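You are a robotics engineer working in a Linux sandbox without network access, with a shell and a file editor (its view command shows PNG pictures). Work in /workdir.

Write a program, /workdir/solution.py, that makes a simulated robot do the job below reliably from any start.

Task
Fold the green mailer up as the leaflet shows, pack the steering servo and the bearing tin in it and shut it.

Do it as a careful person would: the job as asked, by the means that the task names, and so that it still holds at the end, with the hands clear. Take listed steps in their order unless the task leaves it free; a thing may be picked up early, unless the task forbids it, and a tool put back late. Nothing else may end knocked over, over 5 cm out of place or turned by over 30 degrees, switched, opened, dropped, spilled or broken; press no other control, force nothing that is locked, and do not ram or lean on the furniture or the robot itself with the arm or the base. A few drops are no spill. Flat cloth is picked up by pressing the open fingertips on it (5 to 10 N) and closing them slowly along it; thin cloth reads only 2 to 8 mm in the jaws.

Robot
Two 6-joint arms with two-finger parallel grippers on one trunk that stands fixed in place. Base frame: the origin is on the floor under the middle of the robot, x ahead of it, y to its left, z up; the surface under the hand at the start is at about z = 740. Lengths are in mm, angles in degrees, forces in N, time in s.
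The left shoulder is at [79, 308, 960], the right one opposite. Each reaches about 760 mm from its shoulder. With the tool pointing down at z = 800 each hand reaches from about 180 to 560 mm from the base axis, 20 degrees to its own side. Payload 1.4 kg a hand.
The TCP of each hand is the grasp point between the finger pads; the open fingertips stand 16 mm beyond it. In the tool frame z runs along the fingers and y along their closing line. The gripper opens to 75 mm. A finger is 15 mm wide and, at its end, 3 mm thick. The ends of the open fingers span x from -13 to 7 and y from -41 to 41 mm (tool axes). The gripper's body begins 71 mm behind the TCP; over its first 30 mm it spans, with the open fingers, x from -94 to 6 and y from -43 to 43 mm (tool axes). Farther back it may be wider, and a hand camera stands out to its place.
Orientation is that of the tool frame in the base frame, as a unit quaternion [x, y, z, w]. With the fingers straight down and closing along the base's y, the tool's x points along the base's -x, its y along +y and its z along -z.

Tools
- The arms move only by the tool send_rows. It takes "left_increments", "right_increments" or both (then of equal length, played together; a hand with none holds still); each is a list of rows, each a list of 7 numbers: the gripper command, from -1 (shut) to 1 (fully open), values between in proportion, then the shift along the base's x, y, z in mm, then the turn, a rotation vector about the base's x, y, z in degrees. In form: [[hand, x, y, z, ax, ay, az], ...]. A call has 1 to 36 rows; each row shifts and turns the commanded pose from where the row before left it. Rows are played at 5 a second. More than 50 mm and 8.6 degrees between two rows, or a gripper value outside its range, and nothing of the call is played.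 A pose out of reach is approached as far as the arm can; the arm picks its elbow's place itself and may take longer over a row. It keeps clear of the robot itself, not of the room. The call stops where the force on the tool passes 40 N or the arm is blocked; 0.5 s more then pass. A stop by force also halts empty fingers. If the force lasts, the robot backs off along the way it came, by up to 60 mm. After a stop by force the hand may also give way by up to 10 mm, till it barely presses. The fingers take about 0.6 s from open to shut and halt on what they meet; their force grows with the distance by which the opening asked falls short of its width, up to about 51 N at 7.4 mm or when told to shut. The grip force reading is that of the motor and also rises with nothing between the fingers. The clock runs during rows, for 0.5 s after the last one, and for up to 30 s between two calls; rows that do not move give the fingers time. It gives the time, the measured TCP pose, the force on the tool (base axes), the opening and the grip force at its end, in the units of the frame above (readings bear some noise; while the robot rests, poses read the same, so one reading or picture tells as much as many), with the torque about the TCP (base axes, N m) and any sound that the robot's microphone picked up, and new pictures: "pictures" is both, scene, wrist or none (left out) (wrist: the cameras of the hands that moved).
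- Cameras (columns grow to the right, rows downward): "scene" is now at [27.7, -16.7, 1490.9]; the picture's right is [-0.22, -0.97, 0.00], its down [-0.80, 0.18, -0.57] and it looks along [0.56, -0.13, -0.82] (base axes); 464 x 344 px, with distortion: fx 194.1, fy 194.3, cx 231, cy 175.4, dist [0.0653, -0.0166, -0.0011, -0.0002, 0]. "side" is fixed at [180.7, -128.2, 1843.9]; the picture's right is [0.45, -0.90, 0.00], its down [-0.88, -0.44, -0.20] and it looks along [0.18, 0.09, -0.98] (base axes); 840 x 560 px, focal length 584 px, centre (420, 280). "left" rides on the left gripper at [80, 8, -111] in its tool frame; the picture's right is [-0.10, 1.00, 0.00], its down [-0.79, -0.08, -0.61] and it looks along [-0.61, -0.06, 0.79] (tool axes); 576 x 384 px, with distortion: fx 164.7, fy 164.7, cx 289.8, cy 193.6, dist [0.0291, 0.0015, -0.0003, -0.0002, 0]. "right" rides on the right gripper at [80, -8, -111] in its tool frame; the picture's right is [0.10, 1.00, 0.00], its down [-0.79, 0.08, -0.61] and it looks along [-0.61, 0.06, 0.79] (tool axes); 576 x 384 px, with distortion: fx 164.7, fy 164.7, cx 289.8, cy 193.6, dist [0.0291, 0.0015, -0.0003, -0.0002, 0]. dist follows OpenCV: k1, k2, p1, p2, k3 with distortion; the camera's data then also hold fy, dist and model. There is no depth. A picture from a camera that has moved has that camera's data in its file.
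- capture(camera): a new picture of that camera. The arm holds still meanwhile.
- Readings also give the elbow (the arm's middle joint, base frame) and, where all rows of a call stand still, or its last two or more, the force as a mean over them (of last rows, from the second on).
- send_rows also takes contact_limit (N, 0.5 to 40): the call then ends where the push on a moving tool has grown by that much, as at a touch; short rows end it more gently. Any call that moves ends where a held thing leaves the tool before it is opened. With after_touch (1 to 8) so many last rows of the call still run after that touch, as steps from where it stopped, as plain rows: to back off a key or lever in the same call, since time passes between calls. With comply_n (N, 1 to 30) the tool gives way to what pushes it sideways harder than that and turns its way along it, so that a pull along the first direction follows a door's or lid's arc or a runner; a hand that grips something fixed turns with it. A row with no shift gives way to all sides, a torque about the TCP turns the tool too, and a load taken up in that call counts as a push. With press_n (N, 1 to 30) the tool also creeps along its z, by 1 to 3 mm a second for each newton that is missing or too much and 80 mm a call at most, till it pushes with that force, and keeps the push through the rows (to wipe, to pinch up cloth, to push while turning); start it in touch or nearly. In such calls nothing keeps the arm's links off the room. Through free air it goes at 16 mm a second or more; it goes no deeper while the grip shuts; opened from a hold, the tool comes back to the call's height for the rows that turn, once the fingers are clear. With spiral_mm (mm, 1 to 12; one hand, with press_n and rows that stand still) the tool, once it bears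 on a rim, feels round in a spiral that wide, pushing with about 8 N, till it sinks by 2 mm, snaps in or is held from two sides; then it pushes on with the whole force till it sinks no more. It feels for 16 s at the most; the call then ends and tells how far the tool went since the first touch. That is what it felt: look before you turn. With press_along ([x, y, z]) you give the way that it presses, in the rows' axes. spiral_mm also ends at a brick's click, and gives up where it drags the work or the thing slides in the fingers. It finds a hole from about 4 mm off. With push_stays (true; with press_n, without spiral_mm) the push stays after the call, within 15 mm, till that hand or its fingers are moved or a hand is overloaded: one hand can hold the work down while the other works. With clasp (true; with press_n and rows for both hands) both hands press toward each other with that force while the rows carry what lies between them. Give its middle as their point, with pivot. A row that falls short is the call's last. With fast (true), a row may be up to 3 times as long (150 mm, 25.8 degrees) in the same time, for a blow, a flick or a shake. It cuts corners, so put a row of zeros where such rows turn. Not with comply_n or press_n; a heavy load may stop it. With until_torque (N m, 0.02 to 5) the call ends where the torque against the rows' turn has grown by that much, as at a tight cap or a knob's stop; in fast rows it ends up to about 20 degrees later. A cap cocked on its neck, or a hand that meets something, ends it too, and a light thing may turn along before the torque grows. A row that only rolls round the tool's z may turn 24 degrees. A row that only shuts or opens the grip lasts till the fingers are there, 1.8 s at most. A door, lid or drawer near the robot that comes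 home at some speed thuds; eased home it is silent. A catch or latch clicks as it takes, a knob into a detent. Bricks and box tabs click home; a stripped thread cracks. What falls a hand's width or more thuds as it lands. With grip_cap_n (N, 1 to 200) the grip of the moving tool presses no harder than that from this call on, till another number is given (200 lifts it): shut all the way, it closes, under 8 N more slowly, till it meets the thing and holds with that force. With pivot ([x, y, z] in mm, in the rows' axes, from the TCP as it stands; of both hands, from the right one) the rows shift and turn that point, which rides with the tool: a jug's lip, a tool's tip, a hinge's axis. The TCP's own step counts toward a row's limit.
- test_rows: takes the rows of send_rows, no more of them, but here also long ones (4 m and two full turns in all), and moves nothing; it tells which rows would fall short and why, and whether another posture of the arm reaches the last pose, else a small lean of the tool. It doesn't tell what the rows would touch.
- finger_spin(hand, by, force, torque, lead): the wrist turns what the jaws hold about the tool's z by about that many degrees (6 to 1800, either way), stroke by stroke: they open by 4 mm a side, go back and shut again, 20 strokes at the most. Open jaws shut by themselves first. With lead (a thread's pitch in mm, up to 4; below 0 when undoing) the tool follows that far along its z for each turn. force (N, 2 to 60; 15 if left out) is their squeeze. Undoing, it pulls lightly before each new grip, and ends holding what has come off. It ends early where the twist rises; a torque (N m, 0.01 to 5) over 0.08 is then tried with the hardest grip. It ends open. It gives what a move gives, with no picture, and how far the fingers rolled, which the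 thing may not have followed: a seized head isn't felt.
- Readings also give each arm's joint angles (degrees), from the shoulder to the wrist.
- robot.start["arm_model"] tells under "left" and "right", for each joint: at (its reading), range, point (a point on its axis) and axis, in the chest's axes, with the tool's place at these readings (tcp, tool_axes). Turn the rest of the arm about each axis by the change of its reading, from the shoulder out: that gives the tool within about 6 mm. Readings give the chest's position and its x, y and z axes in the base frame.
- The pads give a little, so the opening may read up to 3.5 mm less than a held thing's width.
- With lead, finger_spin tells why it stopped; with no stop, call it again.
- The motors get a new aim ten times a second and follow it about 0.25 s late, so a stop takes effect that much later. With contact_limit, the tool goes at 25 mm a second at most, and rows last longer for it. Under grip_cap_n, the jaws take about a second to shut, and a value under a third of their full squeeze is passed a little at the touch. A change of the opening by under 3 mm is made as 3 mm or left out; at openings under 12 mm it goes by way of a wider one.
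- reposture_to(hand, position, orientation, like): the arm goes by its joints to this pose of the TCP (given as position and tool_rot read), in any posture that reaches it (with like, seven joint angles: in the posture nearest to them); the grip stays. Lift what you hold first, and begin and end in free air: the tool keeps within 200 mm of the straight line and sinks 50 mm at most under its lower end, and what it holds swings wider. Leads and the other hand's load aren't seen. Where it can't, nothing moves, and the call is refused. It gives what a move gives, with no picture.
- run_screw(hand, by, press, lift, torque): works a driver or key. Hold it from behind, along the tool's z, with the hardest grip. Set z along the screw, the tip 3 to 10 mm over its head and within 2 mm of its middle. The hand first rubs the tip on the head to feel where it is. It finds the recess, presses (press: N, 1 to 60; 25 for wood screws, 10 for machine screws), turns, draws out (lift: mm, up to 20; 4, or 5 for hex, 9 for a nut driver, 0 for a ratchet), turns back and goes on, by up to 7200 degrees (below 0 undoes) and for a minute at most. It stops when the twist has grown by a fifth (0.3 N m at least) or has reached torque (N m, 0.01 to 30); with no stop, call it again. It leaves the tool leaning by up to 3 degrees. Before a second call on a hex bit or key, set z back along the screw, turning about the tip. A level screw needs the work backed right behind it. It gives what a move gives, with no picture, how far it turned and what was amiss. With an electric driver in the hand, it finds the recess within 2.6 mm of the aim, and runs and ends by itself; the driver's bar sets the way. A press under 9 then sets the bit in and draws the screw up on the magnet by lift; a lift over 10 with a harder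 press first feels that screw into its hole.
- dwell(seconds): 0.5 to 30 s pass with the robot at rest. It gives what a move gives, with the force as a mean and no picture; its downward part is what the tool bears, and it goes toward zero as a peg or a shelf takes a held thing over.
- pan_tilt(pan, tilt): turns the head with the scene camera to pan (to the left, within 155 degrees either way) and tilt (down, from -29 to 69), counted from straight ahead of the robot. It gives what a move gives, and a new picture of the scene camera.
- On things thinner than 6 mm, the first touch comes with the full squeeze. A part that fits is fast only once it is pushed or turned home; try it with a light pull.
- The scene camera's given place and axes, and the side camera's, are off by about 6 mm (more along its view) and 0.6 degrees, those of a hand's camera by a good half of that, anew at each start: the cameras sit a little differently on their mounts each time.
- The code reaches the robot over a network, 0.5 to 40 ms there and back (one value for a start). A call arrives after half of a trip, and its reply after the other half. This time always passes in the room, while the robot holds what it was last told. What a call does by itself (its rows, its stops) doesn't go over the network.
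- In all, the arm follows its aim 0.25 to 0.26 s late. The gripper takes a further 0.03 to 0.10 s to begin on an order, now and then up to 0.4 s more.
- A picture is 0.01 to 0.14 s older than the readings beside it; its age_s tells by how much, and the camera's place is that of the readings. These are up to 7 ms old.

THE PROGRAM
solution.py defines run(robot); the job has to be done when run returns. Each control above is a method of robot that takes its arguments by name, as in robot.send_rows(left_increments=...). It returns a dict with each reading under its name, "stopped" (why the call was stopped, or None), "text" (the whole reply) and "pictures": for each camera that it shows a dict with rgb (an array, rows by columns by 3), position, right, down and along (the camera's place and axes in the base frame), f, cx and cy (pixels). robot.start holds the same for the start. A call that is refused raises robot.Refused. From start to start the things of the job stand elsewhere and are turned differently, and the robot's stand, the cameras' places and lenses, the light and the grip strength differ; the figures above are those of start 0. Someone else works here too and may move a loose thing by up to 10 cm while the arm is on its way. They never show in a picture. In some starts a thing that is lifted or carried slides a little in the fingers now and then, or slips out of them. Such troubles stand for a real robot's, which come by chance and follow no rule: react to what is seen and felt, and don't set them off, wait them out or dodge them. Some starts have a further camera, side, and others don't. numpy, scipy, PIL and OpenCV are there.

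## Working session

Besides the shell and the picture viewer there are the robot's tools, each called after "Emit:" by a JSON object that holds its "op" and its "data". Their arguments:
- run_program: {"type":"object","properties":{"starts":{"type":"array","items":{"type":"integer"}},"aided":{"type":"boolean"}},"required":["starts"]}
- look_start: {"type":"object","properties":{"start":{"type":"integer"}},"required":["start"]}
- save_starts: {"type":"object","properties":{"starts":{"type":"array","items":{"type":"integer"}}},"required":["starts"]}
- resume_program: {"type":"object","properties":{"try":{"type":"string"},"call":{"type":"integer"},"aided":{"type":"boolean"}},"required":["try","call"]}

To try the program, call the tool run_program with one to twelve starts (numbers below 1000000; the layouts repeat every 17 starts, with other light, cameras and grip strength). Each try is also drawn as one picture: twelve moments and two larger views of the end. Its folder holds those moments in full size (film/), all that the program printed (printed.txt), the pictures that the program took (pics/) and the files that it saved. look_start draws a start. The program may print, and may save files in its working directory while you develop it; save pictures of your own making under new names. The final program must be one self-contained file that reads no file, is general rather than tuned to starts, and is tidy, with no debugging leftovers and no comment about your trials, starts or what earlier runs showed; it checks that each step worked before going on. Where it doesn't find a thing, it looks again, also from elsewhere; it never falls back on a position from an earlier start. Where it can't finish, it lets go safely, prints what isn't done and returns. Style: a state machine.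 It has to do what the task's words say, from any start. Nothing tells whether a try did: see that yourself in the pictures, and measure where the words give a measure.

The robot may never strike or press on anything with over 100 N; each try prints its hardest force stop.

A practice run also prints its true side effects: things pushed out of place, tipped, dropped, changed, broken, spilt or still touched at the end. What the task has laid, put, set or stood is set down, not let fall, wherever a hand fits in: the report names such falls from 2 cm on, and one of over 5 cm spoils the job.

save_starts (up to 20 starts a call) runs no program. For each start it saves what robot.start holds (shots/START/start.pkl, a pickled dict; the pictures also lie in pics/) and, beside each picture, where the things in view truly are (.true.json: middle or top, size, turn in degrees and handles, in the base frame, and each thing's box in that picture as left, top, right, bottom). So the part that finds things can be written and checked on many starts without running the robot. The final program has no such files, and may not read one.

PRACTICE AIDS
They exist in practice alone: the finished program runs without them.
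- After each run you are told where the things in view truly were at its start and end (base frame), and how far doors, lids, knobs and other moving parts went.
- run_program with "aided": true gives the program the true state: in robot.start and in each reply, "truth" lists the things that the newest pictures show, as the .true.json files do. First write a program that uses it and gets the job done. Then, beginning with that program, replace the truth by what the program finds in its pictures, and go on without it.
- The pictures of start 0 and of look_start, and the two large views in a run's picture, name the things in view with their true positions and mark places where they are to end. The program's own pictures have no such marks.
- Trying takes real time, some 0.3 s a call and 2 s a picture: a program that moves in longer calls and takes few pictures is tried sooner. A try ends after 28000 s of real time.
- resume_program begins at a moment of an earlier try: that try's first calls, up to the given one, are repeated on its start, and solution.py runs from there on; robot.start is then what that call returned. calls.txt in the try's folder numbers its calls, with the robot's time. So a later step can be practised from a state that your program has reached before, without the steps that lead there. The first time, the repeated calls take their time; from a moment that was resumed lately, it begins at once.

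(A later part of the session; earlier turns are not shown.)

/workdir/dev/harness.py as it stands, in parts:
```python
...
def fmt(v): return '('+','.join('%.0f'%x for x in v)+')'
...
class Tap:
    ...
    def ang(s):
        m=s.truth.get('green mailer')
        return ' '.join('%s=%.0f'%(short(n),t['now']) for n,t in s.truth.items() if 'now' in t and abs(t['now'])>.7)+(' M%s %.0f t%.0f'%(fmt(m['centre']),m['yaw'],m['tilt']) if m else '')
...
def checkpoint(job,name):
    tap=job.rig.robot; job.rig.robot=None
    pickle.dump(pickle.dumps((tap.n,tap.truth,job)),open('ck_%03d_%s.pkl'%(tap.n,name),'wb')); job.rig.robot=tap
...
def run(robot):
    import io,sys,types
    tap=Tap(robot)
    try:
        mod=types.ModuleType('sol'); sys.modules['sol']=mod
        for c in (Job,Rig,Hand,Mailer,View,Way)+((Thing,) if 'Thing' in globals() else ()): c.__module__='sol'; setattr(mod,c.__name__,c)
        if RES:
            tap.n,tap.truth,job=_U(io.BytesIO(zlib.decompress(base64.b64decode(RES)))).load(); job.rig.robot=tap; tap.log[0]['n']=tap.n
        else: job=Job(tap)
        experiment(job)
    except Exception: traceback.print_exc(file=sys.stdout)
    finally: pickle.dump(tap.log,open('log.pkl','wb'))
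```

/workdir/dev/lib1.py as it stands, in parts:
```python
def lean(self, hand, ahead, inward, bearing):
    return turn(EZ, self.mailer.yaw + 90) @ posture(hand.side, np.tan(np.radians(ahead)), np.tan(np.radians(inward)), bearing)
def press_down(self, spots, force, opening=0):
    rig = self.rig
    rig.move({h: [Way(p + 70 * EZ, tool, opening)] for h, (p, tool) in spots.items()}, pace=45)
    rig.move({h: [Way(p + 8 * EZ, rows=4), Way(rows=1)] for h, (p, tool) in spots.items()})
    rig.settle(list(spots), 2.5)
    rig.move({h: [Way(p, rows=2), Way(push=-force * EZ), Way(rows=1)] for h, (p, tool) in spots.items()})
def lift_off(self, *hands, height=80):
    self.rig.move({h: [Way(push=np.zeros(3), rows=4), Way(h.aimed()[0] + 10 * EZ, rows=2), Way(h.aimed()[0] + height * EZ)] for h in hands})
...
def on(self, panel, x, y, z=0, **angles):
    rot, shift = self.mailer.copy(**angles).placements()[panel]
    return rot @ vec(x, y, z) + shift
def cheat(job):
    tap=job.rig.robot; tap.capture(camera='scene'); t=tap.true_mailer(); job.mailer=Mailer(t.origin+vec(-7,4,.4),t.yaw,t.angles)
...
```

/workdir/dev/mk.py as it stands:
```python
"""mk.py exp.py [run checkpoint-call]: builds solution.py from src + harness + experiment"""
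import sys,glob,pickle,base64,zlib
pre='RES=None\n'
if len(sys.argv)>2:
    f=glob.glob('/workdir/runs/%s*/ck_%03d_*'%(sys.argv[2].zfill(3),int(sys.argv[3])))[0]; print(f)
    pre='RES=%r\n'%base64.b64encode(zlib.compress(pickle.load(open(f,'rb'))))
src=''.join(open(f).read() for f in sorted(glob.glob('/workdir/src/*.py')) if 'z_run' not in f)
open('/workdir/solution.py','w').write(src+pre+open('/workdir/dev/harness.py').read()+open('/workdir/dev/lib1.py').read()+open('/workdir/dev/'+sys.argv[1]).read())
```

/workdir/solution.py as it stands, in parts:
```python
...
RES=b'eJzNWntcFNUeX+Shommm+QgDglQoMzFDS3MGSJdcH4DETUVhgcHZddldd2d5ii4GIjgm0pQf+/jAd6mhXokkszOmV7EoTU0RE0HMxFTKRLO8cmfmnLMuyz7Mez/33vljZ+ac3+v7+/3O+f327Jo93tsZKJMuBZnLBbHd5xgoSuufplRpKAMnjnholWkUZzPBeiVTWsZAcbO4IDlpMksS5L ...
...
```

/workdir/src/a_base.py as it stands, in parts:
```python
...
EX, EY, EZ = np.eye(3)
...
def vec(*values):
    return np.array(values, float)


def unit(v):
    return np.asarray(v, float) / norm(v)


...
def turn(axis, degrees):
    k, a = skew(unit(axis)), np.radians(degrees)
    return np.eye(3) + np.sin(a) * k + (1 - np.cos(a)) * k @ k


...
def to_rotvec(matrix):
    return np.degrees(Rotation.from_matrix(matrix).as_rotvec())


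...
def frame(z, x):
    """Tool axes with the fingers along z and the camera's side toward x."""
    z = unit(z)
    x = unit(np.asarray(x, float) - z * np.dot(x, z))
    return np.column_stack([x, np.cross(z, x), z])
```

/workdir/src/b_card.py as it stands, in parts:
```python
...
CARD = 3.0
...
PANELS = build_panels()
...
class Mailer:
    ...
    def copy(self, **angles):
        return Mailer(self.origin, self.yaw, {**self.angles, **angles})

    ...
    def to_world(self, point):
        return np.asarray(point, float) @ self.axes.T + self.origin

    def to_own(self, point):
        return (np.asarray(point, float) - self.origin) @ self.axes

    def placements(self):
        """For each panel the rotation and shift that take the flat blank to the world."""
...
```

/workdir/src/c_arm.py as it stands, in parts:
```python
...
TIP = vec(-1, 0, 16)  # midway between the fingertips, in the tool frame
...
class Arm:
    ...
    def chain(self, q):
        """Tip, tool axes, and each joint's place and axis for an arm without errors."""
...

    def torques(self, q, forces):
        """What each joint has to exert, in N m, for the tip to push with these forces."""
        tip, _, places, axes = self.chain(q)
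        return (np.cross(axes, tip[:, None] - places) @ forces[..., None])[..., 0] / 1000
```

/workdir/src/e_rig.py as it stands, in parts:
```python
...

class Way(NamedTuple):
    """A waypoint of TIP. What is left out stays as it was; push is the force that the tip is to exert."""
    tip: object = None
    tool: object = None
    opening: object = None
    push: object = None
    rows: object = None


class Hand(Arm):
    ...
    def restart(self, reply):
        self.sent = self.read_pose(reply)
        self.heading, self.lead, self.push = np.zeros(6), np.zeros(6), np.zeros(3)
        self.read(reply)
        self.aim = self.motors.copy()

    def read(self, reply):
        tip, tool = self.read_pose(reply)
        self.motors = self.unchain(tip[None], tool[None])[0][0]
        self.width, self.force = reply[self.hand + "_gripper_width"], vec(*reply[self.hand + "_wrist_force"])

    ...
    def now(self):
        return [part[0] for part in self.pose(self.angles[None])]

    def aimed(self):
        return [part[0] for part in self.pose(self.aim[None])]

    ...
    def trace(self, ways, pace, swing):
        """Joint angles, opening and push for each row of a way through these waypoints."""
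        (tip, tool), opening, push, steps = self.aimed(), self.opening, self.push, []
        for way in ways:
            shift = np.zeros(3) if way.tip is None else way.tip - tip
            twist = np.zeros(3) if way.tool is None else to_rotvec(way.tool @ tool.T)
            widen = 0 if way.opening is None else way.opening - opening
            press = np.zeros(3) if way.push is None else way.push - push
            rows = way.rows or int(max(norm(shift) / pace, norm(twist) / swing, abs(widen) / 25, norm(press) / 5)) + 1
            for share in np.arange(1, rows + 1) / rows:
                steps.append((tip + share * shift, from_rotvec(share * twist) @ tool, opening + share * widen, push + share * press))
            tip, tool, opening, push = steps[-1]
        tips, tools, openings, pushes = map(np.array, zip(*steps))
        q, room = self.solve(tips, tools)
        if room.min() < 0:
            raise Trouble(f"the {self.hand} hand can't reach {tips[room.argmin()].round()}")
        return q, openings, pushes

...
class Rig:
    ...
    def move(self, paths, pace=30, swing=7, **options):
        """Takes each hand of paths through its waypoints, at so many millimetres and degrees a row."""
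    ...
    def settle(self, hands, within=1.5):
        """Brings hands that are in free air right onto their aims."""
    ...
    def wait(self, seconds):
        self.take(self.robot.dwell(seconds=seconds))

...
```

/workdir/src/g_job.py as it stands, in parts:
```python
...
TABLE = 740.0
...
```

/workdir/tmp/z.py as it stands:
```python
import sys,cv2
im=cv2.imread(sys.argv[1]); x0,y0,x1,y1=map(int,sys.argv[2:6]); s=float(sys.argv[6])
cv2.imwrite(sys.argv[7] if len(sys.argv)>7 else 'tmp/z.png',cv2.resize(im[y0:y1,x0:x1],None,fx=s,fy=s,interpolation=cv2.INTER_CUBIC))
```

```bash
cd /workdir; cat dev/x2.py; tail -30 runs/013_start15/printed.txt; cat dev/x3.py; tail -30 runs/014_start15/printed.txt
```

```text
def experiment(job):
    rig=job.rig; tap=rig.robot; L,R=job.left,job.right; rng=np.random.default_rng(1); out=[]
    rig.move({h:[Way(vec(380,260*h.side,900),posture(h.side,0,.3,40),0)] for h in(L,R)})
    def rows(h,poses):
        tip,tool=h.sent; o=[]
        for p,t in poses:
            o.append([-1.,*map(float,p-tip-(t-tool)@TIP),*map(float,to_rotvec(t@tool.T))]); tip,tool=p,t
        return o
    def rnd(h,c,lo=(-.2,-.1,-30),hi=(.9,1.5,150)):
        for i in range(999):
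            t=posture(h.side,*rng.uniform(lo,hi)); p=c()
            if h.unchain(p[None],t[None])[1][0]>6: return p,t
    t0=_time.time()
    for i in range(420):
        x=rng.uniform(330,450); y=rng.uniform(-50,50)
        a=rnd(L,lambda:vec(x,y,770)+rng.uniform(-1,1,3)*[30,10,25]); b=rnd(R,lambda:vec(x,y,790)+rng.uniform(-1,1,3)*[70,1,45])
        P={L:[(a[0]+vec(0,150,0),a[1])]+[(a[0]+vec(0,150-d,0),a[1]) for d in np.arange(15,151,15)],R:[(b[0]-vec(0,150,0),b[1])]+[(b[0]-vec(0,150-d,0),b[1]) for d in np.arange(15,151,15)]}
        r=tap.r.test_rows(left_increments=rows(L,P[L]),right_increments=rows(R,P[R]))
        out.append(('pair',P[L],P[R],r['text']))
        if i<3: print(r['text'][:900])
    for i in range(160):
        a=rnd(R,lambda:vec(420,rng.uniform(-300,80),rng.uniform(745,900)),(-.3,-.3,-60),(1.3,1.2,170))
        P=[(a[0]-vec(d,0,0),a[1]) for d in np.arange(0,281,20)]
        r=tap.r.test_rows(right_increments=rows(R,P)); out.append(('body',None,P,r['text']))
        if i<2: print(r['text'][:900])
    pickle.dump(out,open('probe.pkl','wb'))
every row is in reach
right hand would fall short: row 1, 2, 3, 4, 5 (row 1: joint 6 at its end (1 is at the shoulder); short by 22.0 mm and 18.0 degrees; another posture of the arm reaches the last pose)
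every row is in reach
right hand would fall short: row 7, 8, 9, 10, 11, 12, 13, 14, 15 (row 7: the arm would meet the robot's body; short by 4.0 mm and 0.0 degrees; no clear posture reaches the last pose from here)
every row is in reach
def experiment(job):
    rig=job.rig; m=job.mailer; L,R=job.left,job.right; tap=rig.robot
    def truetip(h):
        v=rig.look(h); p0,a0=v.position.copy(),v.axes.copy(); c=place_camera(job.mailer,v,(14,10,6,4,3,3))
        tip=h.now()[0]; T=v.axes@a0.T; t=v.position+T@(tip-p0)
        print('      true tip',job.mailer.to_own(t),'rot',to_rotvec(T)@m.axes,c is not None,tap.ang())
    for h,lean in ((L,(0,0,40)),(L,(.1,.7,0)),(R,(.1,.7,90))):
        tool=posture(h.side,*lean); p=m.to_world([-70*h.side,-20,3])
        rig.move({h:[Way(p+80*EZ,tool,0),Way(p+10*EZ,rows=5),Way(rows=2)]}); rig.settle([h]); show(job,'settled'); truetip(h)
        rig.move({h:[Way(p)]},pace=4)
        for f in(5,12,25):
            rig.move({h:[Way(push=vec(0,0,-f)),Way(rows=2)]}); show(job,str(f)); truetip(h)
        rig.move({h:[Way(push=vec(0,0,0)),Way(p+80*EZ)]}); job.park(h)
    p=m.to_world([-40,0,3]); tool=posture(1,0,.3,40)
    rig.move({L:[Way(p+80*EZ,tool,0),Way(p+10*EZ,rows=5),Way(p,rows=3),Way(push=vec(0,0,-15)),Way(rows=2)]}); show(job,'press')
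    for i in range(1,5):
        rig.move({L:[Way(p+m.axes@vec(-15*i,0,0)),Way(rows=2)]},pace=5); show(job,'drag',['left'])
    for i in range(3,-2,-1):
        rig.move({L:[Way(p+m.axes@vec(-15*i,0,0)),Way(rows=2)]},pace=5); show(job,'drag',['left'])
    rig.move({L:[Way(push=vec(0,0,-32)),Way(rows=2)]}); show(job,'press')
    p=m.to_world([120,0,3]); tool=posture(-1,0,.5,40)
    rig.move({R:[Way(p+80*EZ,tool,0),Way(p+10*EZ,rows=5),Way(p,rows=3),Way(push=vec(0,0,-6)),Way(rows=2)]}); show(job,'press')
    for i in range(1,6):
        rig.move({R:[Way(p+m.axes@vec(12*i,0,0)),Way(rows=2)]},pace=5); show(job,'rub',['right'],[R])
      true tip [-65.9 -15.    3.1] rot [ 0.1 -0.2 -0.1] True  M(364,-44,741) -73 t0
65 12  L(-68,-16,1) e(2,4,-2) F(-0,-1,11) w0 | 
      true tip [-66.  -15.    2.9] rot [-0.2 -0.5 -0.1] True  M(364,-44,741) -73 t0
67 25  L(-70,-18,-1) e(0,1,-4) F(-1,1,23) w0 | 
      true tip [-66.  -15.    2.6] rot [-0.1 -1.1  0.2] True  M(364,-44,741) -73 t0
72 settled  R(70,-20,13) e(-0,1,0) F(-1,-1,-3) w0 | 
      true tip [ 69.1 -19.4  13.2] rot [ 0.1  0.  -0.1] True  M(364,-44,742) -73 t0
75 5  R(69,-22,4) e(-2,-1,1) F(-1,-1,8) w0 | 
      true tip [ 68.9 -20.1   6.7] rot [ 0.4  0.  -0.1] True  M(363,-44,741) -73 t0
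77 12  R(68,-23,2) e(-3,-2,0) F(0,-1,16) w0 | 
      true tip [ 69.  -20.1   6.7] rot [ 0.7 -0.  -0.1] True  M(363,-44,741) -73 t0
79 25  R(66,-32,-4) e(-4,-10,-6) F(0,0,24) w0 | 
      true tip [ 68.9 -20.1   6.5] rot [ 2.4 -0.3 -0.2] True  M(363,-44,741) -73 t0
83 press  L(-42,-2,1) e(-2,-2,-2) F(-0,2,17) w0 | 
85 drag  L(-42,-2,1) e(13,-2,-2) F(5,0,11) w0 |  M(363,-44,741) -73 t0
87 drag  L(-47,-2,2) e(23,-2,-1) F(5,0,8) w0 |  M(363,-42,741) -73 t0
89 drag  L(-60,2,1) e(25,2,-2) F(6,1,8) w0 |  M(362,-33,741) -73 t0
91 drag  L(-75,4,2) e(25,4,-1) F(5,2,8) w0 |  M(360,-22,741) -73 t0
93 drag  L(-74,5,2) e(11,5,-1) F(-2,-0,12) w0 |  M(360,-22,741) -73 t0
95 drag  L(-72,5,1) e(-2,5,-2) F(-3,0,16) w0 |  M(360,-22,741) -73 t0
97 drag  L(-72,4,1) e(-17,4,-2) F(-4,1,17) w0 |  M(360,-22,741) -73 t0
99 drag  L(-71,3,1) e(-31,3,-2) F(-6,1,18) w0 |  M(360,-22,741) -73 t0
101 drag  L(-70,3,0) e(-45,3,-3) F(-7,1,19) w0 |  M(360,-22,741) -73 t0
102 press  L(-76,1,-6) e(-51,1,-9) F(-3,4,34) w0 | 
103 press  L(-76,1,-6) e(-51,1,-9) F(-3,4,33) w0 R(119,-3,2) e(-1,-2,-1) F(2,2,10) w0 | 
105 rub  R(122,-4,3) e(-10,-4,-0) F(-3,-2,4) w0 |  M(360,-22,741) -73 t0
107 rub  R(131,-8,3) e(-13,-8,-0) F(-3,-4,5) w0 |  M(360,-22,741) -73 t0
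109 rub  R(142,-10,3) e(-14,-10,-0) F(-3,-4,4) w0 |  M(360,-22,741) -73 t0
111 rub  R(154,-11,3) e(-14,-11,0) F(-3,-3,3) w0 |  M(360,-22,741) -73 t0
113 rub  R(165,-12,3) e(-15,-11,0) F(-4,-3,4) w0 |  M(360,-22,741) -73 t0
```

```bash
cd /workdir; cat dev/e3.py dev/e4.py; tail -22 runs/007_start15/printed.txt | cut -c1-200; python3 tmp/z.py shots/15/pics/000_scene.png 150 60 290 170 7 tmp/a.png; ls shots/15/pics; ls runs/010_start15/pics | head
```

```text
def run(robot):
    b=B(robot); T=b.T
    try:
        b.mailer()
        RR=frame([-.7,0.0,-.7],[0,-1,0])
        lo=V(-3,39,16) if RR[2,1]<0 else V(-3,-39,16)
        for x,z,d in [(125,30,0),(125,30,0),(125,30,25),(125,30,25),(100,10,0),(100,10,25),(100,-10,0),(105,-25,0)]:
            b.go('push',step=10,right=[T((190,0,25),RR,1,lo),T((125,0,30),RR,1,lo),T((x,0,z),RR,1,lo)],pictures='wrist'); b.angles()
            if d: b.note(robot.dwell(seconds=d),'dwell'); b.cap('right'); b.angles()
            b.quiet=1;b.go('back',step=10,right=[T((125,0,40),RR,1,lo),T((215,0,30),RR,1,lo)],pictures='wrist'); b.angles();b.quiet=0
        b.note(robot.dwell(seconds=30),'dwell'); b.cap('right'); b.angles()
    finally: b.save()
def run(robot):
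    b=B(robot); T=b.T
    rng=np.random.default_rng(int(robot.start['left_position'][0]))
    try:
        b.mailer(); b.quiet=1
        b.go('park',left=[([250,450,950],DOWN)],right=[([250,-450,950],DOWN)])
        for h,s in(('left',1),('right',-1)):
            n=0
            while n<22:
                z=unit([rng.uniform(-.1,.6),rng.uniform(-.7,.3)*s,-1]); a=rng.uniform(-40,100)*-s
                R=frame(z,rz(a)@V(-1,0,0)); p=b.M[1]+V(rng.uniform(-90,40),rng.uniform(-40,170)*s,rng.uniform(60,170))
                q,e,m=ARM[h].ik(p,R)
                if e>.1 or m<10: continue
                b.go('cal',**{h:[(p,R,rng.choice([-1,1])),(None,None,None,2)]},pictures='wrist'); n+=1
            b.go('park',**{h:[([250,450*s,950],DOWN,1)]})
        b.cap('scene')
        c=robot.start['pictures']['side']['position']; print(c)
        if c[2]<1760:
          b.quiet=0
          for R in (frame([1,.3,0],[0,0,-1]),frame([1,.3,0],[0,-1,0])):
            p=V(480,-90,1300)
            b.go('shape',right=[(p,R,1),(None,None,None,2)]); b.cap('side','scene')
            b.go('shape',right=[(p,R,-1,4)]); b.cap('side')
    finally: b.save()
16 lift r tip (174,9,33) e (47,9,-21) F (13,3,0) w75 
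   ang {'right inner wall': 6.9, 'right wall top': 6.3} M [[370.0, -52.0, 741.0], -72.0, 0]
17 lift r tip (172,9,38) e (48,9,-19) F (14,4,1) w75 
   ang {'right inner wall': 9.5, 'right wall top': 8.6} M [[370.0, -52.0, 741.0], -72.0, 0]
18 lift r tip (169,10,42) e (49,10,-16) F (15,3,1) w75 
   ang {'right inner wall': 12.1, 'right wall top': 10.7} M [[370.0, -51.0, 741.0], -72.0, 0]
19 lift r tip (165,10,48) e (50,10,-13) F (14,3,4) w75 
   ang {'right inner wall': 15.7, 'right wall top': 13.0} M [[370.0, -51.0, 741.0], -72.0, 0]
20 lift r tip (144,11,66) e (44,11,5) F (11,2,11) w75 
   ang {'right inner wall': 54.2, 'right wall top': 5.1} M [[370.0, -50.0, 741.0], -72.0, 0]
21 lift r tip (89,0,61) e (5,1,-1) F (2,2,0) w75 
   ang {'right inner wall': 38.1} M [[370.0, -51.0, 741.0], -72.0, 0]
22 lift r tip (73,-3,54) e (4,-2,-8) F (2,4,-1) w75 
   ang {'right inner wall': 38.1} M [[370.0, -51.0, 741.0], -72.0, 0]
24 back r tip (198,7,77) e (-4,6,4) F (-3,-5,0) w75 
   ang {'right inner wall': 38.1} M [[370.0, -51.0, 741.0], -72.0, 0]
   ang {'right inner wall': 38.1} M [[371.0, -52.0, 741.0], -72.0, 0]
000_left.json
000_left.png
000_left.true.json
000_right.json
000_right.png
000_right.true.json
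000_scene.json
000_scene.png
000_scene.true.json
000_side.json
000_side.png
000_side.true.json
000_left.json
000_left.png
000_right.json
000_right.png
000_scene.json
000_scene.png
000_side.json
000_side.png
002_left.json
002_left.png
```

```bash
cd /workdir; tail -32 runs/009_start15/solution.py | cut -c1-220; tail -30 runs/009_start15/printed.txt | cut -c1-200; cat dev/x1.py | cut -c1-200
```

```text
        for c in cams:
            r=s.r.capture(camera=c); s.note(r,'cap '+c)
        return r
    def angles(s):
        print('   ang',{''.join(w[:2] for w in n[13:].split()):t['now'] for n,t in s.truth.items() if 'now' in t and abs(t['now'])>.5},'M',*[s.truth['green mailer'][k] for k in('centre','yaw','tilt')])
    def save(s):
        pickle.dump(s.log,open('log.pkl','wb'))
    def mailer(s):
        m=s.truth['green mailer']; s.M=rz(m['yaw']),V(*m['centre'][:2],740)
    def T(s,p,R,g=None,tip=V(-3,0,16)):
        Rm,c=s.M; return (c+Rm@(V(*p)-R@tip),Rm@R,g)
    def servo(s,tag,n=2,**hands):
        s.go(tag,**{h:[w] for h,w in hands.items()})
        for i in range(n):
            k={}
            for h,w in hands.items():
                p,R=s.pose(h); k[h]=[(s.cmd[h][0]+.8*(w[0]-p),Rot.from_rotvec(.8*Rot.from_matrix(w[1]@R.T).as_rotvec()).as_matrix()@s.cmd[h][1],None,2)]
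            s.quiet=True; s.go(tag,**k); s.quiet=False
    def rel(s,h,d,R=None,g=None,n=None):
        w=(s.cmd[h][0]+s.M[0]@V(*d),R,g); return w if n is None else w+(n,)
def run(robot):
    b=B(robot); T=b.T
    try:
        b.mailer()
        RR=frame([-.7,0.0,-.7],[0,-1,0])
        lo=V(-3,39,16) if RR[2,1]<0 else V(-3,-39,16)
        for x,z,d in [(125,30,0),(125,30,0),(125,30,25),(125,30,25),(100,10,0),(100,10,25),(100,-10,0),(105,-25,0)]:
            b.go('push',step=10,right=[T((190,0,25),RR,1,lo),T((125,0,30),RR,1,lo),T((x,0,z),RR,1,lo)],pictures='wrist'); b.angles()
            if d: b.note(robot.dwell(seconds=d),'dwell'); b.cap('right'); b.angles()
            b.quiet=1;b.go('back',step=10,right=[T((125,0,40),RR,1,lo),T((215,0,30),RR,1,lo)],pictures='wrist'); b.angles();b.quiet=0
        b.note(robot.dwell(seconds=30),'dwell'); b.cap('right'); b.angles()
    finally: b.save()
34 push r tip (107,-3,49) e (9,-3,-8) F (5,4,-1) w75 
   ang {'riinwa': 114.0, 'riwato': 8.9, 'riouwa': 4.8} M [371.0, -52.0, 741.0] -72.0 0
   ang {'riinwa': 59.9, 'riwato': 1.4, 'riouwa': 0.9} M [371.0, -52.0, 741.0] -72.0 0
36 push r tip (107,-3,49) e (9,-3,-8) F (4,5,-1) w75 
   ang {'riinwa': 114.0, 'riwato': 8.6, 'riouwa': 5.4} M [371.0, -52.0, 741.0] -72.0 0
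   ang {'riinwa': 61.8, 'riwato': 1.4, 'riouwa': 0.9} M [371.0, -53.0, 741.0] -72.0 0
38 push r tip (107,-5,48) e (10,-4,-10) F (5,5,-2) w75 
   ang {'riinwa': 115.7, 'riwato': 8.4, 'riouwa': 4.5} M [371.0, -53.0, 741.0] -72.0 0
   ang {'riinwa': 117.3, 'riwato': 8.5, 'riouwa': 4.7} M [371.0, -53.0, 741.0] -72.0 0
   ang {'riinwa': 69.1, 'riwato': 1.4, 'riouwa': 0.9} M [371.0, -53.0, 741.0] -72.0 0
42 push r tip (108,-5,48) e (10,-4,-9) F (4,5,-2) w75 
   ang {'riinwa': 115.8, 'riwato': 7.3, 'riouwa': 4.9} M [371.0, -53.0, 741.0] -72.0 0
   ang {'riinwa': 117.1, 'riwato': 7.4, 'riouwa': 5.1} M [372.0, -53.0, 741.0] -72.0 0
   ang {'riinwa': 69.1, 'riwato': 1.4, 'riouwa': 1.0} M [372.0, -53.0, 741.0] -72.0 0
46 push r tip (85,-4,32) e (12,-3,-5) F (4,4,0) w75 
   ang {'riinwa': 154.7, 'riwato': 13.3} M [372.0, -53.0, 741.0] -72.0 0
   ang {'riinwa': 80.6, 'riwato': 1.4, 'riouwa': 0.6} M [372.0, -53.0, 741.0] -72.0 0
48 push r tip (86,-4,32) e (13,-4,-5) F (5,4,1) w75 
   ang {'riinwa': 154.7, 'riwato': 13.0} M [372.0, -53.0, 741.0] -72.0 0
   ang {'riinwa': 154.6, 'riwato': 13.2} M [372.0, -54.0, 741.0] -72.0 0
   ang {'riinwa': 92.6, 'riwato': 1.5} M [372.0, -54.0, 741.0] -72.0 0
52 push r tip (88,-1,26) e (15,-1,9) F (4,2,4) w75 
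   ang {'riinwa': 154.4, 'riwato': 20.9} M [372.0, -54.0, 741.0] -72.0 0
   ang {'riinwa': 92.8, 'riwato': 7.4} M [372.0, -54.0, 741.0] -72.0 0
54 push r tip (92,1,22) e (14,1,20) F (4,-2,8) w75 
   ang {'riinwa': 154.2, 'riwato': 25.7} M [372.0, -54.0, 741.0] -72.0 0
   ang {'riinwa': 92.8, 'riwato': 10.0} M [372.0, -54.0, 741.0] -72.0 0
   ang {'riinwa': 92.8, 'riwato': 9.9} M [372.0, -54.0, 741.0] -72.0 0
def experiment(job):
    rig=job.rig; job.learn_arms(); checkpoint(job,'cal'); m=job.mailer; print(rig.robot.ang())
    # stiffness and accuracy on the base
    for h in (job.left,job.right):
        for lean in((0,0,40),(.1,.7,60),(.6,.1,40)):
            tool=posture(h.side,*lean); p=m.to_world([0,0,3])
            rig.move({h:[Way(p+60*EZ,tool,0),Way(p+10*EZ)]}); show(job,'above'); rig.settle([h]); show(job,'settled')
            rig.move({h:[Way(p)]},pace=4); show(job,'touch')
            for f in((0,0,-10),(0,0,-25),(6,0,-25),(-6,0,-25),(0,6,-25),(0,-6,-25)):
                rig.move({h:[Way(push=vec(*f)),Way(rows=2)]}); show(job,str(f)); 
                rig.robot.log[-1]['x']=(h.hand,h.aim,h.motors,h.sent,f,h.heading)
            rig.move({h:[Way(push=vec(0,0,0)),Way(p+60*EZ)]})
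        job.park(h)
```

```bash
cd /workdir; python3 dev/sheet.py 25 right 90-101 0 0 576 384 1 2 .7; ls -la tmp/a.png
```

```text
-rw-r--r-- 1 agent agent 798913 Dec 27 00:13 tmp/a.png
```

View /workdir/runs/025_start15/film.png

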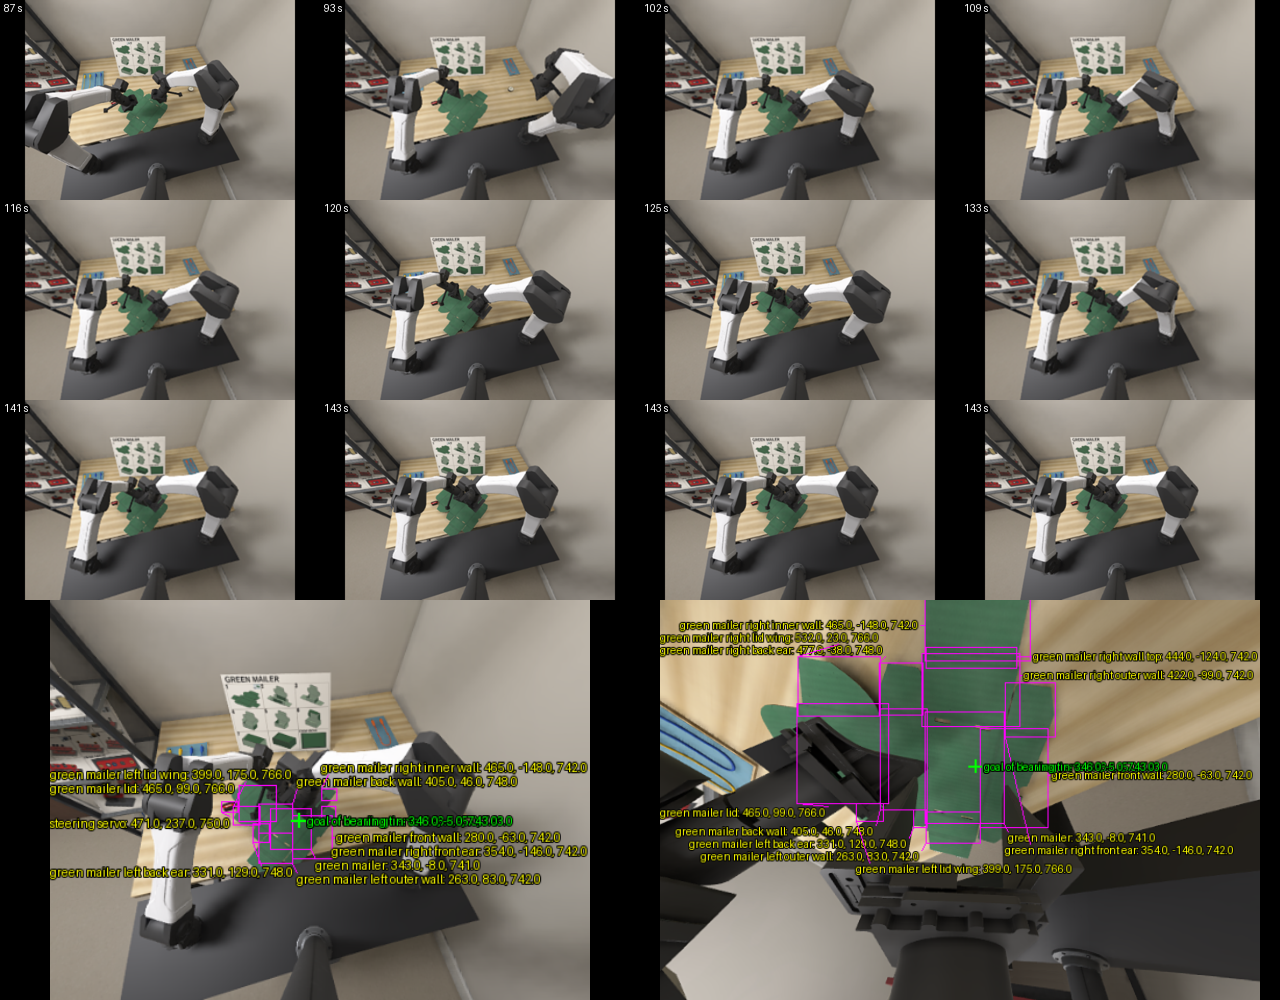

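```bash
cd /workdir
python3 - <<'E'
import re
p='/workdir/src/c_arm.py'; s=open(p).read()
old=s[s.index("    def torques(self"):]
new='''    def torques(self, q, loads):
        """What each joint has to exert, in N m, for the tip to exert these forces and moments."""
        tip, _, places, axes = self.chain(q)
        return (np.concatenate([np.cross(axes, tip[:, None] - places), axes], 2) @ loads[..., None])[..., 0] / 1000


'''
open(p,'w').write(s.replace(old,new))
p='/workdir/src/e_rig.py'; s=open(p).read()
s=s.replace('''class Way(NamedTuple):
    """A waypoint of TIP. What is left out stays as it was; push is the force that the tip is to exert."""''','''def load(force, lever=(0, 0, 0)):
    """Force and moment about TIP of a force that the hand exerts at lever from TIP."""
    return np.concatenate([force, np.cross(lever, force)])


class Way(NamedTuple):
    """A waypoint of TIP. What is left out stays as it was; push is the force, or load, that the hand is to exert."""''')
s=s.replace("np.zeros(6), np.zeros(6), np.zeros(3)","np.zeros(6), np.zeros(6), np.zeros(6)")
s=s.replace("press = np.zeros(3) if way.push is None else way.push - push","press = np.zeros(6) if way.push is None else np.pad(way.push, (0, 6 - len(way.push))) - push")
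s=s.replace("norm(press) / 5","norm(press[:3]) / 5")
open(p,'w').write(s)
p='/workdir/dev/harness.py'; s=open(p).read()
s=s.replace("tap.log[0]['n']=tap.n\n","tap.log[0]['n']=tap.n\n        if RES:\n            for h in job.rig.hands.values(): h.push=np.pad(h.push,(0,6-len(h.push)))\n")
open(p,'w').write(s)
E
cat > dev/x12.py <<'E'
def experiment(job):
    rig=job.rig; L,R=job.left,job.right; tap=rig.robot; m=job.mailer; h=L
    X=45; d=8; H=16; D=22
    axis=-m.axes[:,0]; out=-m.axes[:,1]
    A=m.to_world([X,-54+d,3])
    def pose(a,gap=0):
        B=on(job,'front',X,-113-gap,0,front=a); u=unit(B-A); z=np.cross(axis,u); z*=-np.sign(z[2])
        return (A+B)/2,frame(z,-m.axes[:,0]),A-(A+B)/2,B
    def rep(t):
        tap.capture(camera='left'); tip,tool=h.now()
        print('   ',t,'e',fmt((tip-h.aimed()[0])@m.axes),'rot',fmt(to_rotvec(tool@h.aimed()[1].T)@m.axes),'F',fmt(h.force@m.axes),'w',h.width,tap.ang())
    p,tool,la,B=pose(0,75-59-d)
    rig.move({h:[Way(p+50*EZ,tool,75)]}); rig.move({h:[Way(p+8*EZ,rows=4),Way(rows=1)]}); rig.settle([h]); rep('above')
    rig.move({h:[Way(p,rows=2),Way(push=load(-D*EZ,.6*la)),Way(rows=1)]}); rep('down')
    p,tool,la,B=pose(0)
    rig.move({h:[Way(p,tool,0,rows=1),Way(rows=4)]},grip_cap_n=H); rep('pinch')
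    for a in (5,12,20,28,36,45):
        p,tool,la,B=pose(a); f=np.interp(a,[0,17,25,35],[0,6,5,2.5]); n=turn(axis,a)@EZ
        rig.move({h:[Way(p,tool,push=load(-(D+f)*EZ,la)+load(f*n,-la),rows=3)]}); rep(str(a))
    rig.move({h:[Way(opening=75,push=np.zeros(3),rows=4),Way(p+60*EZ)]},grip_cap_n=200); rep('off')
    checkpoint(job,'front')
E
python3 dev/mk.py x12.py 22 64
```

```text
/workdir/runs/022_start15/ck_064_pose1.pkl
```

Emit:
{"op": "resume_program", "data": {"try": "022_start15", "call": 64, "aided": true}}

```text
start 15: the program ran to its end; ended at 111 s after 24 calls; force stops 0; side effects: none; picture: runs/026_start15/film.png
truly, at the start (base frame, mm): green mailer middle [364.0, -44.0, 741.0], turned -73.0 degrees; steering servo middle [481.0, 223.0, 750.0], turned -75.0 degrees; green mailer inside top [367.0, -43.0, 743.0], turned -73.0 degrees; bearing tin middle [467.0, -410.0, 748.0], turned -74.0 degrees; green mailer left outer wall middle [328.0, 71.0, 741.0], turned to -0.0 degrees (shut 90.0, open 0.0); green mailer left wall top middle [318.0, 102.0, 741.0], turned to 0.0 degrees (shut 90.0, open 0.0); green mailer left inner wall middle [308.0, 133.0, 741.0], turned to 0.0 degrees (shut 90.0, open 0.0); green mailer left back ear middle [409.0, 86.0, 741.0], turned to 0.0 degrees (shut 90.0, open 0.0); green mailer left front ear middle [252.0, 37.0, 741.0], turned to -0.0 degrees (shut 90.0, open 0.0); green mailer back wall middle [443.0, -19.0, 741.0], turned to -0.0 degrees (shut 90.0, open 0.0); green mailer front wall middle [284.0, -69.0, 741.0], turned to 0.0 degrees (shut 90.0, open 0.0); green mailer left lid wing middle [492.0, 102.0, 741.0], turned to 0.0 degrees (shut 90.0, open 0.0); green mailer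 lid middle [521.0, 5.0, 741.0], turned to -0.0 degrees (shut 90.0, open 0.0); green mailer right outer wall middle [400.0, -159.0, 741.0], turned to -0.0 degrees (shut 90.0, open 0.0); green mailer right back ear middle [475.0, -126.0, 741.0], turned to 0.0 degrees (shut 90.0, open 0.0); green mailer right front ear middle [318.0, -175.0, 741.0], turned to -0.0 degrees (shut 90.0, open 0.0)
truly, at the end (base frame, mm): green mailer middle [344.0, -7.0, 742.0], turned -49.0 degrees; green mailer inside top [347.0, -4.0, 743.0], turned -49.0 degrees; bearing tin middle [467.0, -410.0, 748.0], turned -74.0 degrees; green mailer front wall middle [282.0, -60.0, 750.0], turned to 16.6 degrees (shut 90.0, open 0.0); green mailer right front ear middle [356.0, -144.0, 750.0], turned to 0.5 degrees (shut 90.0, open 0.0); green mailer right outer wall middle [423.0, -98.0, 742.0], turned to 0.5 degrees (shut 90.0, open 0.0); green mailer right wall top middle [445.0, -123.0, 742.0], turned to -0.0 degrees (shut 90.0, open 0.0); green mailer left front ear middle [210.0, 25.0, 750.0], turned to 0.1 degrees (shut 90.0, open 0.0); green mailer back wall middle [408.0, 48.0, 742.0], turned to -0.0 degrees (shut 90.0, open 0.0); green mailer right inner wall middle [466.0, -147.0, 742.0], turned to -0.0 degrees (shut 90.0, open 0.0); green mailer right back ear middle [479.0, -37.0, 742.0], turned to 0.1 degrees (shut 90.0, open 0.0); green mailer left outer wall middle [266.0, 85.0, 742.0], turned to 0.1 degrees (shut 90.0, open 0.0); green mailer left wall top middle [244.0, 109.0, 742.0], turned to 0.2 degrees (shut 90.0, open 0.0); green mailer left back ear middle [334.0, 131.0, 742.0], turned to 0.0 degrees (shut 90.0, open 0.0); green mailer lid middle [470.0, 102.0, 742.0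], turned to 0.0 degrees (shut 90.0, open 0.0); green mailer right lid wing middle [536.0, 25.0, 742.0], turned to 0.0 degrees (shut 90.0, open 0.0)
truly, parts that move: green mailer left outer wall turns from 90 (shut) to 0 (open) degrees: -0 at the start, -0 to 0.2 on the way, 0.1 at the end; green mailer left wall top turns from 90 (shut) to 0 (open) degrees: 0 at the start, 0 to 0.3 on the way, 0.2 at the end; green mailer left inner wall turns from 90 (shut) to 0 (open) degrees: 0 at the start, 0 to 0 on the way, -0 at the end; green mailer left back ear turns from 90 (shut) to 0 (open) degrees: 0 at the start, 0 to 0 on the way, 0 at the end; green mailer left front ear turns from 90 (shut) to 0 (open) degrees: -0 at the start, -0 to 0.1 on the way, 0.1 at the end; green mailer back wall turns from 90 (shut) to 0 (open) degrees: -0 at the start, -0 to -0 on the way, -0 at the end; green mailer front wall turns from 90 (shut) to 0 (open) degrees: 0 at the start, 0 to 42.6 on the way, 16.6 at the end; green mailer left lid wing turns from 90 (shut) to 0 (open) degrees: 0 at the start, 0 to 0.1 on the way, 0.1 at the end
    above e (-0,1,-0) rot (-0,0,0) F (-9,2,0) w 75.0  M(344,-8,742) -49 t0
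    down e (-2,0,-1) rot (-0,1,0) F (2,1,25) w 74.7  M(344,-8,741) -49 t0
    pinch e (-2,-3,-1) rot (-0,0,0) F (1,-3,24) w 66.9  M(342,-9,741) -49 t0
    5 e (-2,-3,-1) rot (0,0,0) F (3,-3,20) w 66.6 front=5 M(342,-9,741) -49 t0
    12 e (-2,-4,-1) rot (-0,1,0) F (4,-3,20) w 66.2 front=13 M(342,-9,741) -49 t0
    20 e (-1,-6,0) rot (-3,0,0) F (1,-3,18) w 60.2 front=22 M(342,-9,741) -49 t0
    28 e (-1,-9,-0) rot (-3,1,0) F (-2,-4,21) w 55.0 front=27 M(343,-9,741) -49 t0
    36 e (-1,-10,0) rot (-3,1,0) F (-3,-4,21) w 55.0 front=34 M(343,-9,741) -49 t0
    45 e (-1,-10,1) rot (-3,1,0) F (-3,-4,21) w 55.0 front=43 M(343,-9,741) -49 t0
    off e (2,-2,4) rot (-2,-1,0) F (-1,-0,-0) w 74.9 front=17 M(344,-7,742) -49 t0
```

```bash
cd /workdir
cat >> dev/lib1.py <<'E'
def crease_of(m,name):
    rot,shift=m.placements()[PANELS[name][0]]; return rot@vec(*PANELS[name][1],CARD/2)+shift, rot@PANELS[name][2]
LENGTH=dict(front=175,back=175,lid=158,tuck=149,outer=109,top=102,inner=102,front_ear=54,back_ear=54,wing=94)
def resist(name,a):
    return LENGTH[name.rstrip('RL')]*1.3*np.radians(.45*a+4)
def stand_off(tool,n):
    return 6*abs(tool[:,0]@n)+3*abs(tool[:,1]@n)
def arc(job,crease,panel,x,y,tool,angles,gain=1,gap=0):
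    m=job.mailer; P,axis=crease_of(m,crease); ws=[]
    for a in angles:
        rot,shift=m.copy(**{crease:a}).placements()[panel]; c=rot@vec(x,y,0)+shift; n=rot[:,2]
        t=tool(a) if callable(tool) else tool
        r=np.cross(c-P,n)@axis; tip=c-n*(stand_off(t,n)+gap); tip[2]=max(tip[2],TABLE+1+stand_off(t,EZ))
        ws.append(Way(tip,t,push=gain*n*resist(crease,a)/r,rows=1))
    return ws
def rep(job,t,*hands):
    tap=job.rig.robot; m=job.mailer; out=''
    for h in hands:
        tap.capture(camera=h.hand); tip,tool=h.now()
        out+=' %s%s e%s r%s F%s w%.0f'%(h.hand[0].upper(),fmt(m.to_own(tip)),fmt((tip-h.aimed()[0])@m.axes),fmt(to_rotvec(tool@h.aimed()[1].T)@m.axes),fmt(h.force@m.axes),h.width)
    if not hands: tap.capture(camera='scene')
    print(tap.n,t,out,'|',tap.ang())
def goto(job,h,tip,tool,opening,high=150,back=40):
    p0=h.aimed()[0]; z=max(p0[2],TABLE+high,tip[2]+back); q=tip-back*tool[:,2]
    job.rig.move({h:[Way(vec(*p0[:2],z)),Way(vec(*q[:2],z),tool,opening),Way(q),Way(tip,rows=4),Way(rows=1)]},pace=40); job.rig.settle([h])
E
cat > dev/x13.py <<'E'
def experiment(job):
    rig=job.rig; L,R=job.left,job.right; tap=rig.robot; cheat(job); m=job.mailer
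    press_down(job,{L:(m.to_world([-40,38,3]),lean(job,L,-20,35,40))},15); rep(job,'hold',L)
    tool=lean(job,R,40,0,90)
    goto(job,R,m.to_world([45,-125,6]),tool,0,high=100); rep(job,'pre',R)
    rig.move({R:[Way(m.to_world([45,-100,4]),rows=4),Way(rows=1)]}); rep(job,'under',R)
    for A in (np.arange(15,61,5),np.arange(65,111,5),np.arange(115,149,4.1)):
        rig.move({R:arc(job,'front','front',45,-100,tool,A)+[Way(rows=2)]}); rep(job,'a%.0f'%A[-1],R)
    rig.wait(20); rep(job,'held',R)
    rig.move({R:arc(job,'front','front',45,-100,tool,np.arange(140,59,-8),gain=0)+[Way(m.to_world([45,-110,90]))]}); rep(job,'off',R)
    lift_off(job,L); rep(job,'end')
    checkpoint(job,'front')
E
python3 dev/mk.py x13.py 26 88
```

```text
/workdir/runs/026_start15/ck_088_front.pkl
```

Emit:
{"op": "resume_program", "data": {"try": "026_start15", "call": 88, "aided": true}}

```text
start 15: the program ran to its end; ended at 119 s after 8 calls; force stops 0; side effects: px mailer is still touched; picture: runs/027_start15/film.png
truly, at the start (base frame, mm): green mailer middle [364.0, -44.0, 741.0], turned -73.0 degrees; steering servo middle [481.0, 223.0, 750.0], turned -75.0 degrees; green mailer inside top [367.0, -43.0, 743.0], turned -73.0 degrees; bearing tin middle [467.0, -410.0, 748.0], turned -74.0 degrees; green mailer left outer wall middle [328.0, 71.0, 741.0], turned to -0.0 degrees (shut 90.0, open 0.0); green mailer left wall top middle [318.0, 102.0, 741.0], turned to 0.0 degrees (shut 90.0, open 0.0); green mailer left inner wall middle [308.0, 133.0, 741.0], turned to 0.0 degrees (shut 90.0, open 0.0); green mailer left back ear middle [409.0, 86.0, 741.0], turned to 0.0 degrees (shut 90.0, open 0.0); green mailer left front ear middle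 [252.0, 37.0, 741.0], turned to -0.0 degrees (shut 90.0, open 0.0); green mailer back wall middle [443.0, -19.0, 741.0], turned to -0.0 degrees (shut 90.0, open 0.0); green mailer front wall middle [284.0, -69.0, 741.0], turned to 0.0 degrees (shut 90.0, open 0.0); green mailer left lid wing middle [492.0, 102.0, 741.0], turned to 0.0 degrees (shut 90.0, open 0.0); green mailer lid middle [521.0, 5.0, 741.0], turned to -0.0 degrees (shut 90.0, open 0.0); green mailer right outer wall middle [400.0, -159.0, 741.0], turned to -0.0 degrees (shut 90.0, open 0.0); green mailer right back ear middle [475.0, -126.0, 741.0], turned to 0.0 degrees (shut 90.0, open 0.0); green mailer right front ear middle [318.0, -175.0, 741.0], turned to -0.0 degrees (shut 90.0, open 0.0)
truly, at the end (base frame, mm): green mailer middle [344.0, -7.0, 741.0], turned -49.0 degrees; steering servo middle [471.0, 236.0, 750.0], turned -83.0 degrees; green mailer inside top [347.0, -4.0, 743.0], turned -49.0 degrees; bearing tin middle [467.0, -410.0, 748.0], turned -74.0 degrees; green mailer back wall middle [408.0, 48.0, 741.0], turned to 0.0 degrees (shut 90.0, open 0.0); green mailer left back ear middle [334.0, 131.0, 741.0], turned to 0.0 degrees (shut 90.0, open 0.0); green mailer left outer wall middle [266.0, 84.0, 742.0], turned to 0.1 degrees (shut 90.0, open 0.0); green mailer left wall top middle [244.0, 109.0, 742.0], turned to 0.2 degrees (shut 90.0, open 0.0); green mailer front wall middle [282.0, -60.0, 750.0], turned to 16.6 degrees (shut 90.0, open 0.0); green mailer left front ear middle [210.0, 24.0, 750.0], turned to 0.1 degrees (shut 90.0, open 0.0); green mailer left lid wing middle [404.0, 178.0, 742.0], turned to 0.1 degrees (shut 90.0, open 0.0); green mailer lid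 middle [470.0, 101.0, 742.0], turned to 0.0 degrees (shut 90.0, open 0.0); green mailer left inner wall middle [223.0, 134.0, 742.0], turned to -0.1 degrees (shut 90.0, open 0.0); green mailer right back ear middle [479.0, -37.0, 742.0], turned to 0.1 degrees (shut 90.0, open 0.0); green mailer right outer wall middle [423.0, -98.0, 742.0], turned to 0.5 degrees (shut 90.0, open 0.0); green mailer right lid wing middle [536.0, 25.0, 742.0], turned to 0.0 degrees (shut 90.0, open 0.0)
truly, parts that move: green mailer left outer wall turns from 90 (shut) to 0 (open) degrees: -0 at the start, -0 to 0.2 on the way, 0.1 at the end; green mailer left wall top turns from 90 (shut) to 0 (open) degrees: 0 at the start, 0 to 0.3 on the way, 0.2 at the end; green mailer left inner wall turns from 90 (shut) to 0 (open) degrees: 0 at the start, -0.1 to 0 on the way, -0.1 at the end; green mailer left back ear turns from 90 (shut) to 0 (open) degrees: 0 at the start, 0 to 0 on the way, 0 at the end; green mailer left front ear turns from 90 (shut) to 0 (open) degrees: -0 at the start, -0 to 0.1 on the way, 0.1 at the end; green mailer back wall turns from 90 (shut) to 0 (open) degrees: -0 at the start, -0 to -0 on the way, 0 at the end; green mailer front wall turns from 90 (shut) to 0 (open) degrees: 0 at the start, 0 to 42.6 on the way, 16.6 at the end; green mailer left lid wing turns from 90 (shut) to 0 (open) degrees: 0 at the start, 0 to 0.1 on the way, 0.1 at the end
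96 hold  L(-40,37,5) e(-0,-2,2) r(-1,-1,-0) F(-4,2,17) w0 | front=17 M(344,-7,741) -49 t0
Traceback (most recent call last):
  File "solution.py", line 733, in run
    experiment(job)
    ~~~~~~~~~~^^^^^
  File "solution.py", line 801, in experiment
    goto(job,R,m.to_world([45,-125,6]),tool,0,high=100); rep(job,'pre',R)
    ~~~~^^^^^^^^^^^^^^^^^^^^^^^^^^^^^^^^^^^^^^^^^^^^^^^
  File "solution.py", line 796, in goto
    job.rig.move({h:[Way(vec(*p0[:2],z)),Way(vec(*q[:2],z),tool,opening),Way(q),Way(tip,rows=4),Way(rows=1)]},pace=40); job.rig.settle([h])
    ~~~~~~~~~~~~^^^^^^^^^^^^^^^^^^^^^^^^^^^^^^^^^^^^^^^^^^^^^^^^^^^^^^^^^^^^^^^^^^^^^^^^^^^^^^^^^^^^^^^^^^^^^^^^^^^^^^
  File "solution.py", line 559, in move
    traces = {hand: hand.trace(ways, pace, swing) for hand, ways in paths.items()}
                    ~~~~~~~~~~^^^^^^^^^^^^^^^^^^^
  File "solution.py", line 510, in trace
    raise Trouble(f"the {self.hand} hand can't reach {tips[room.argmin()].round()}")
<run_path>.Trouble: the right hand can't reach [ 253. -136.  777.]
```

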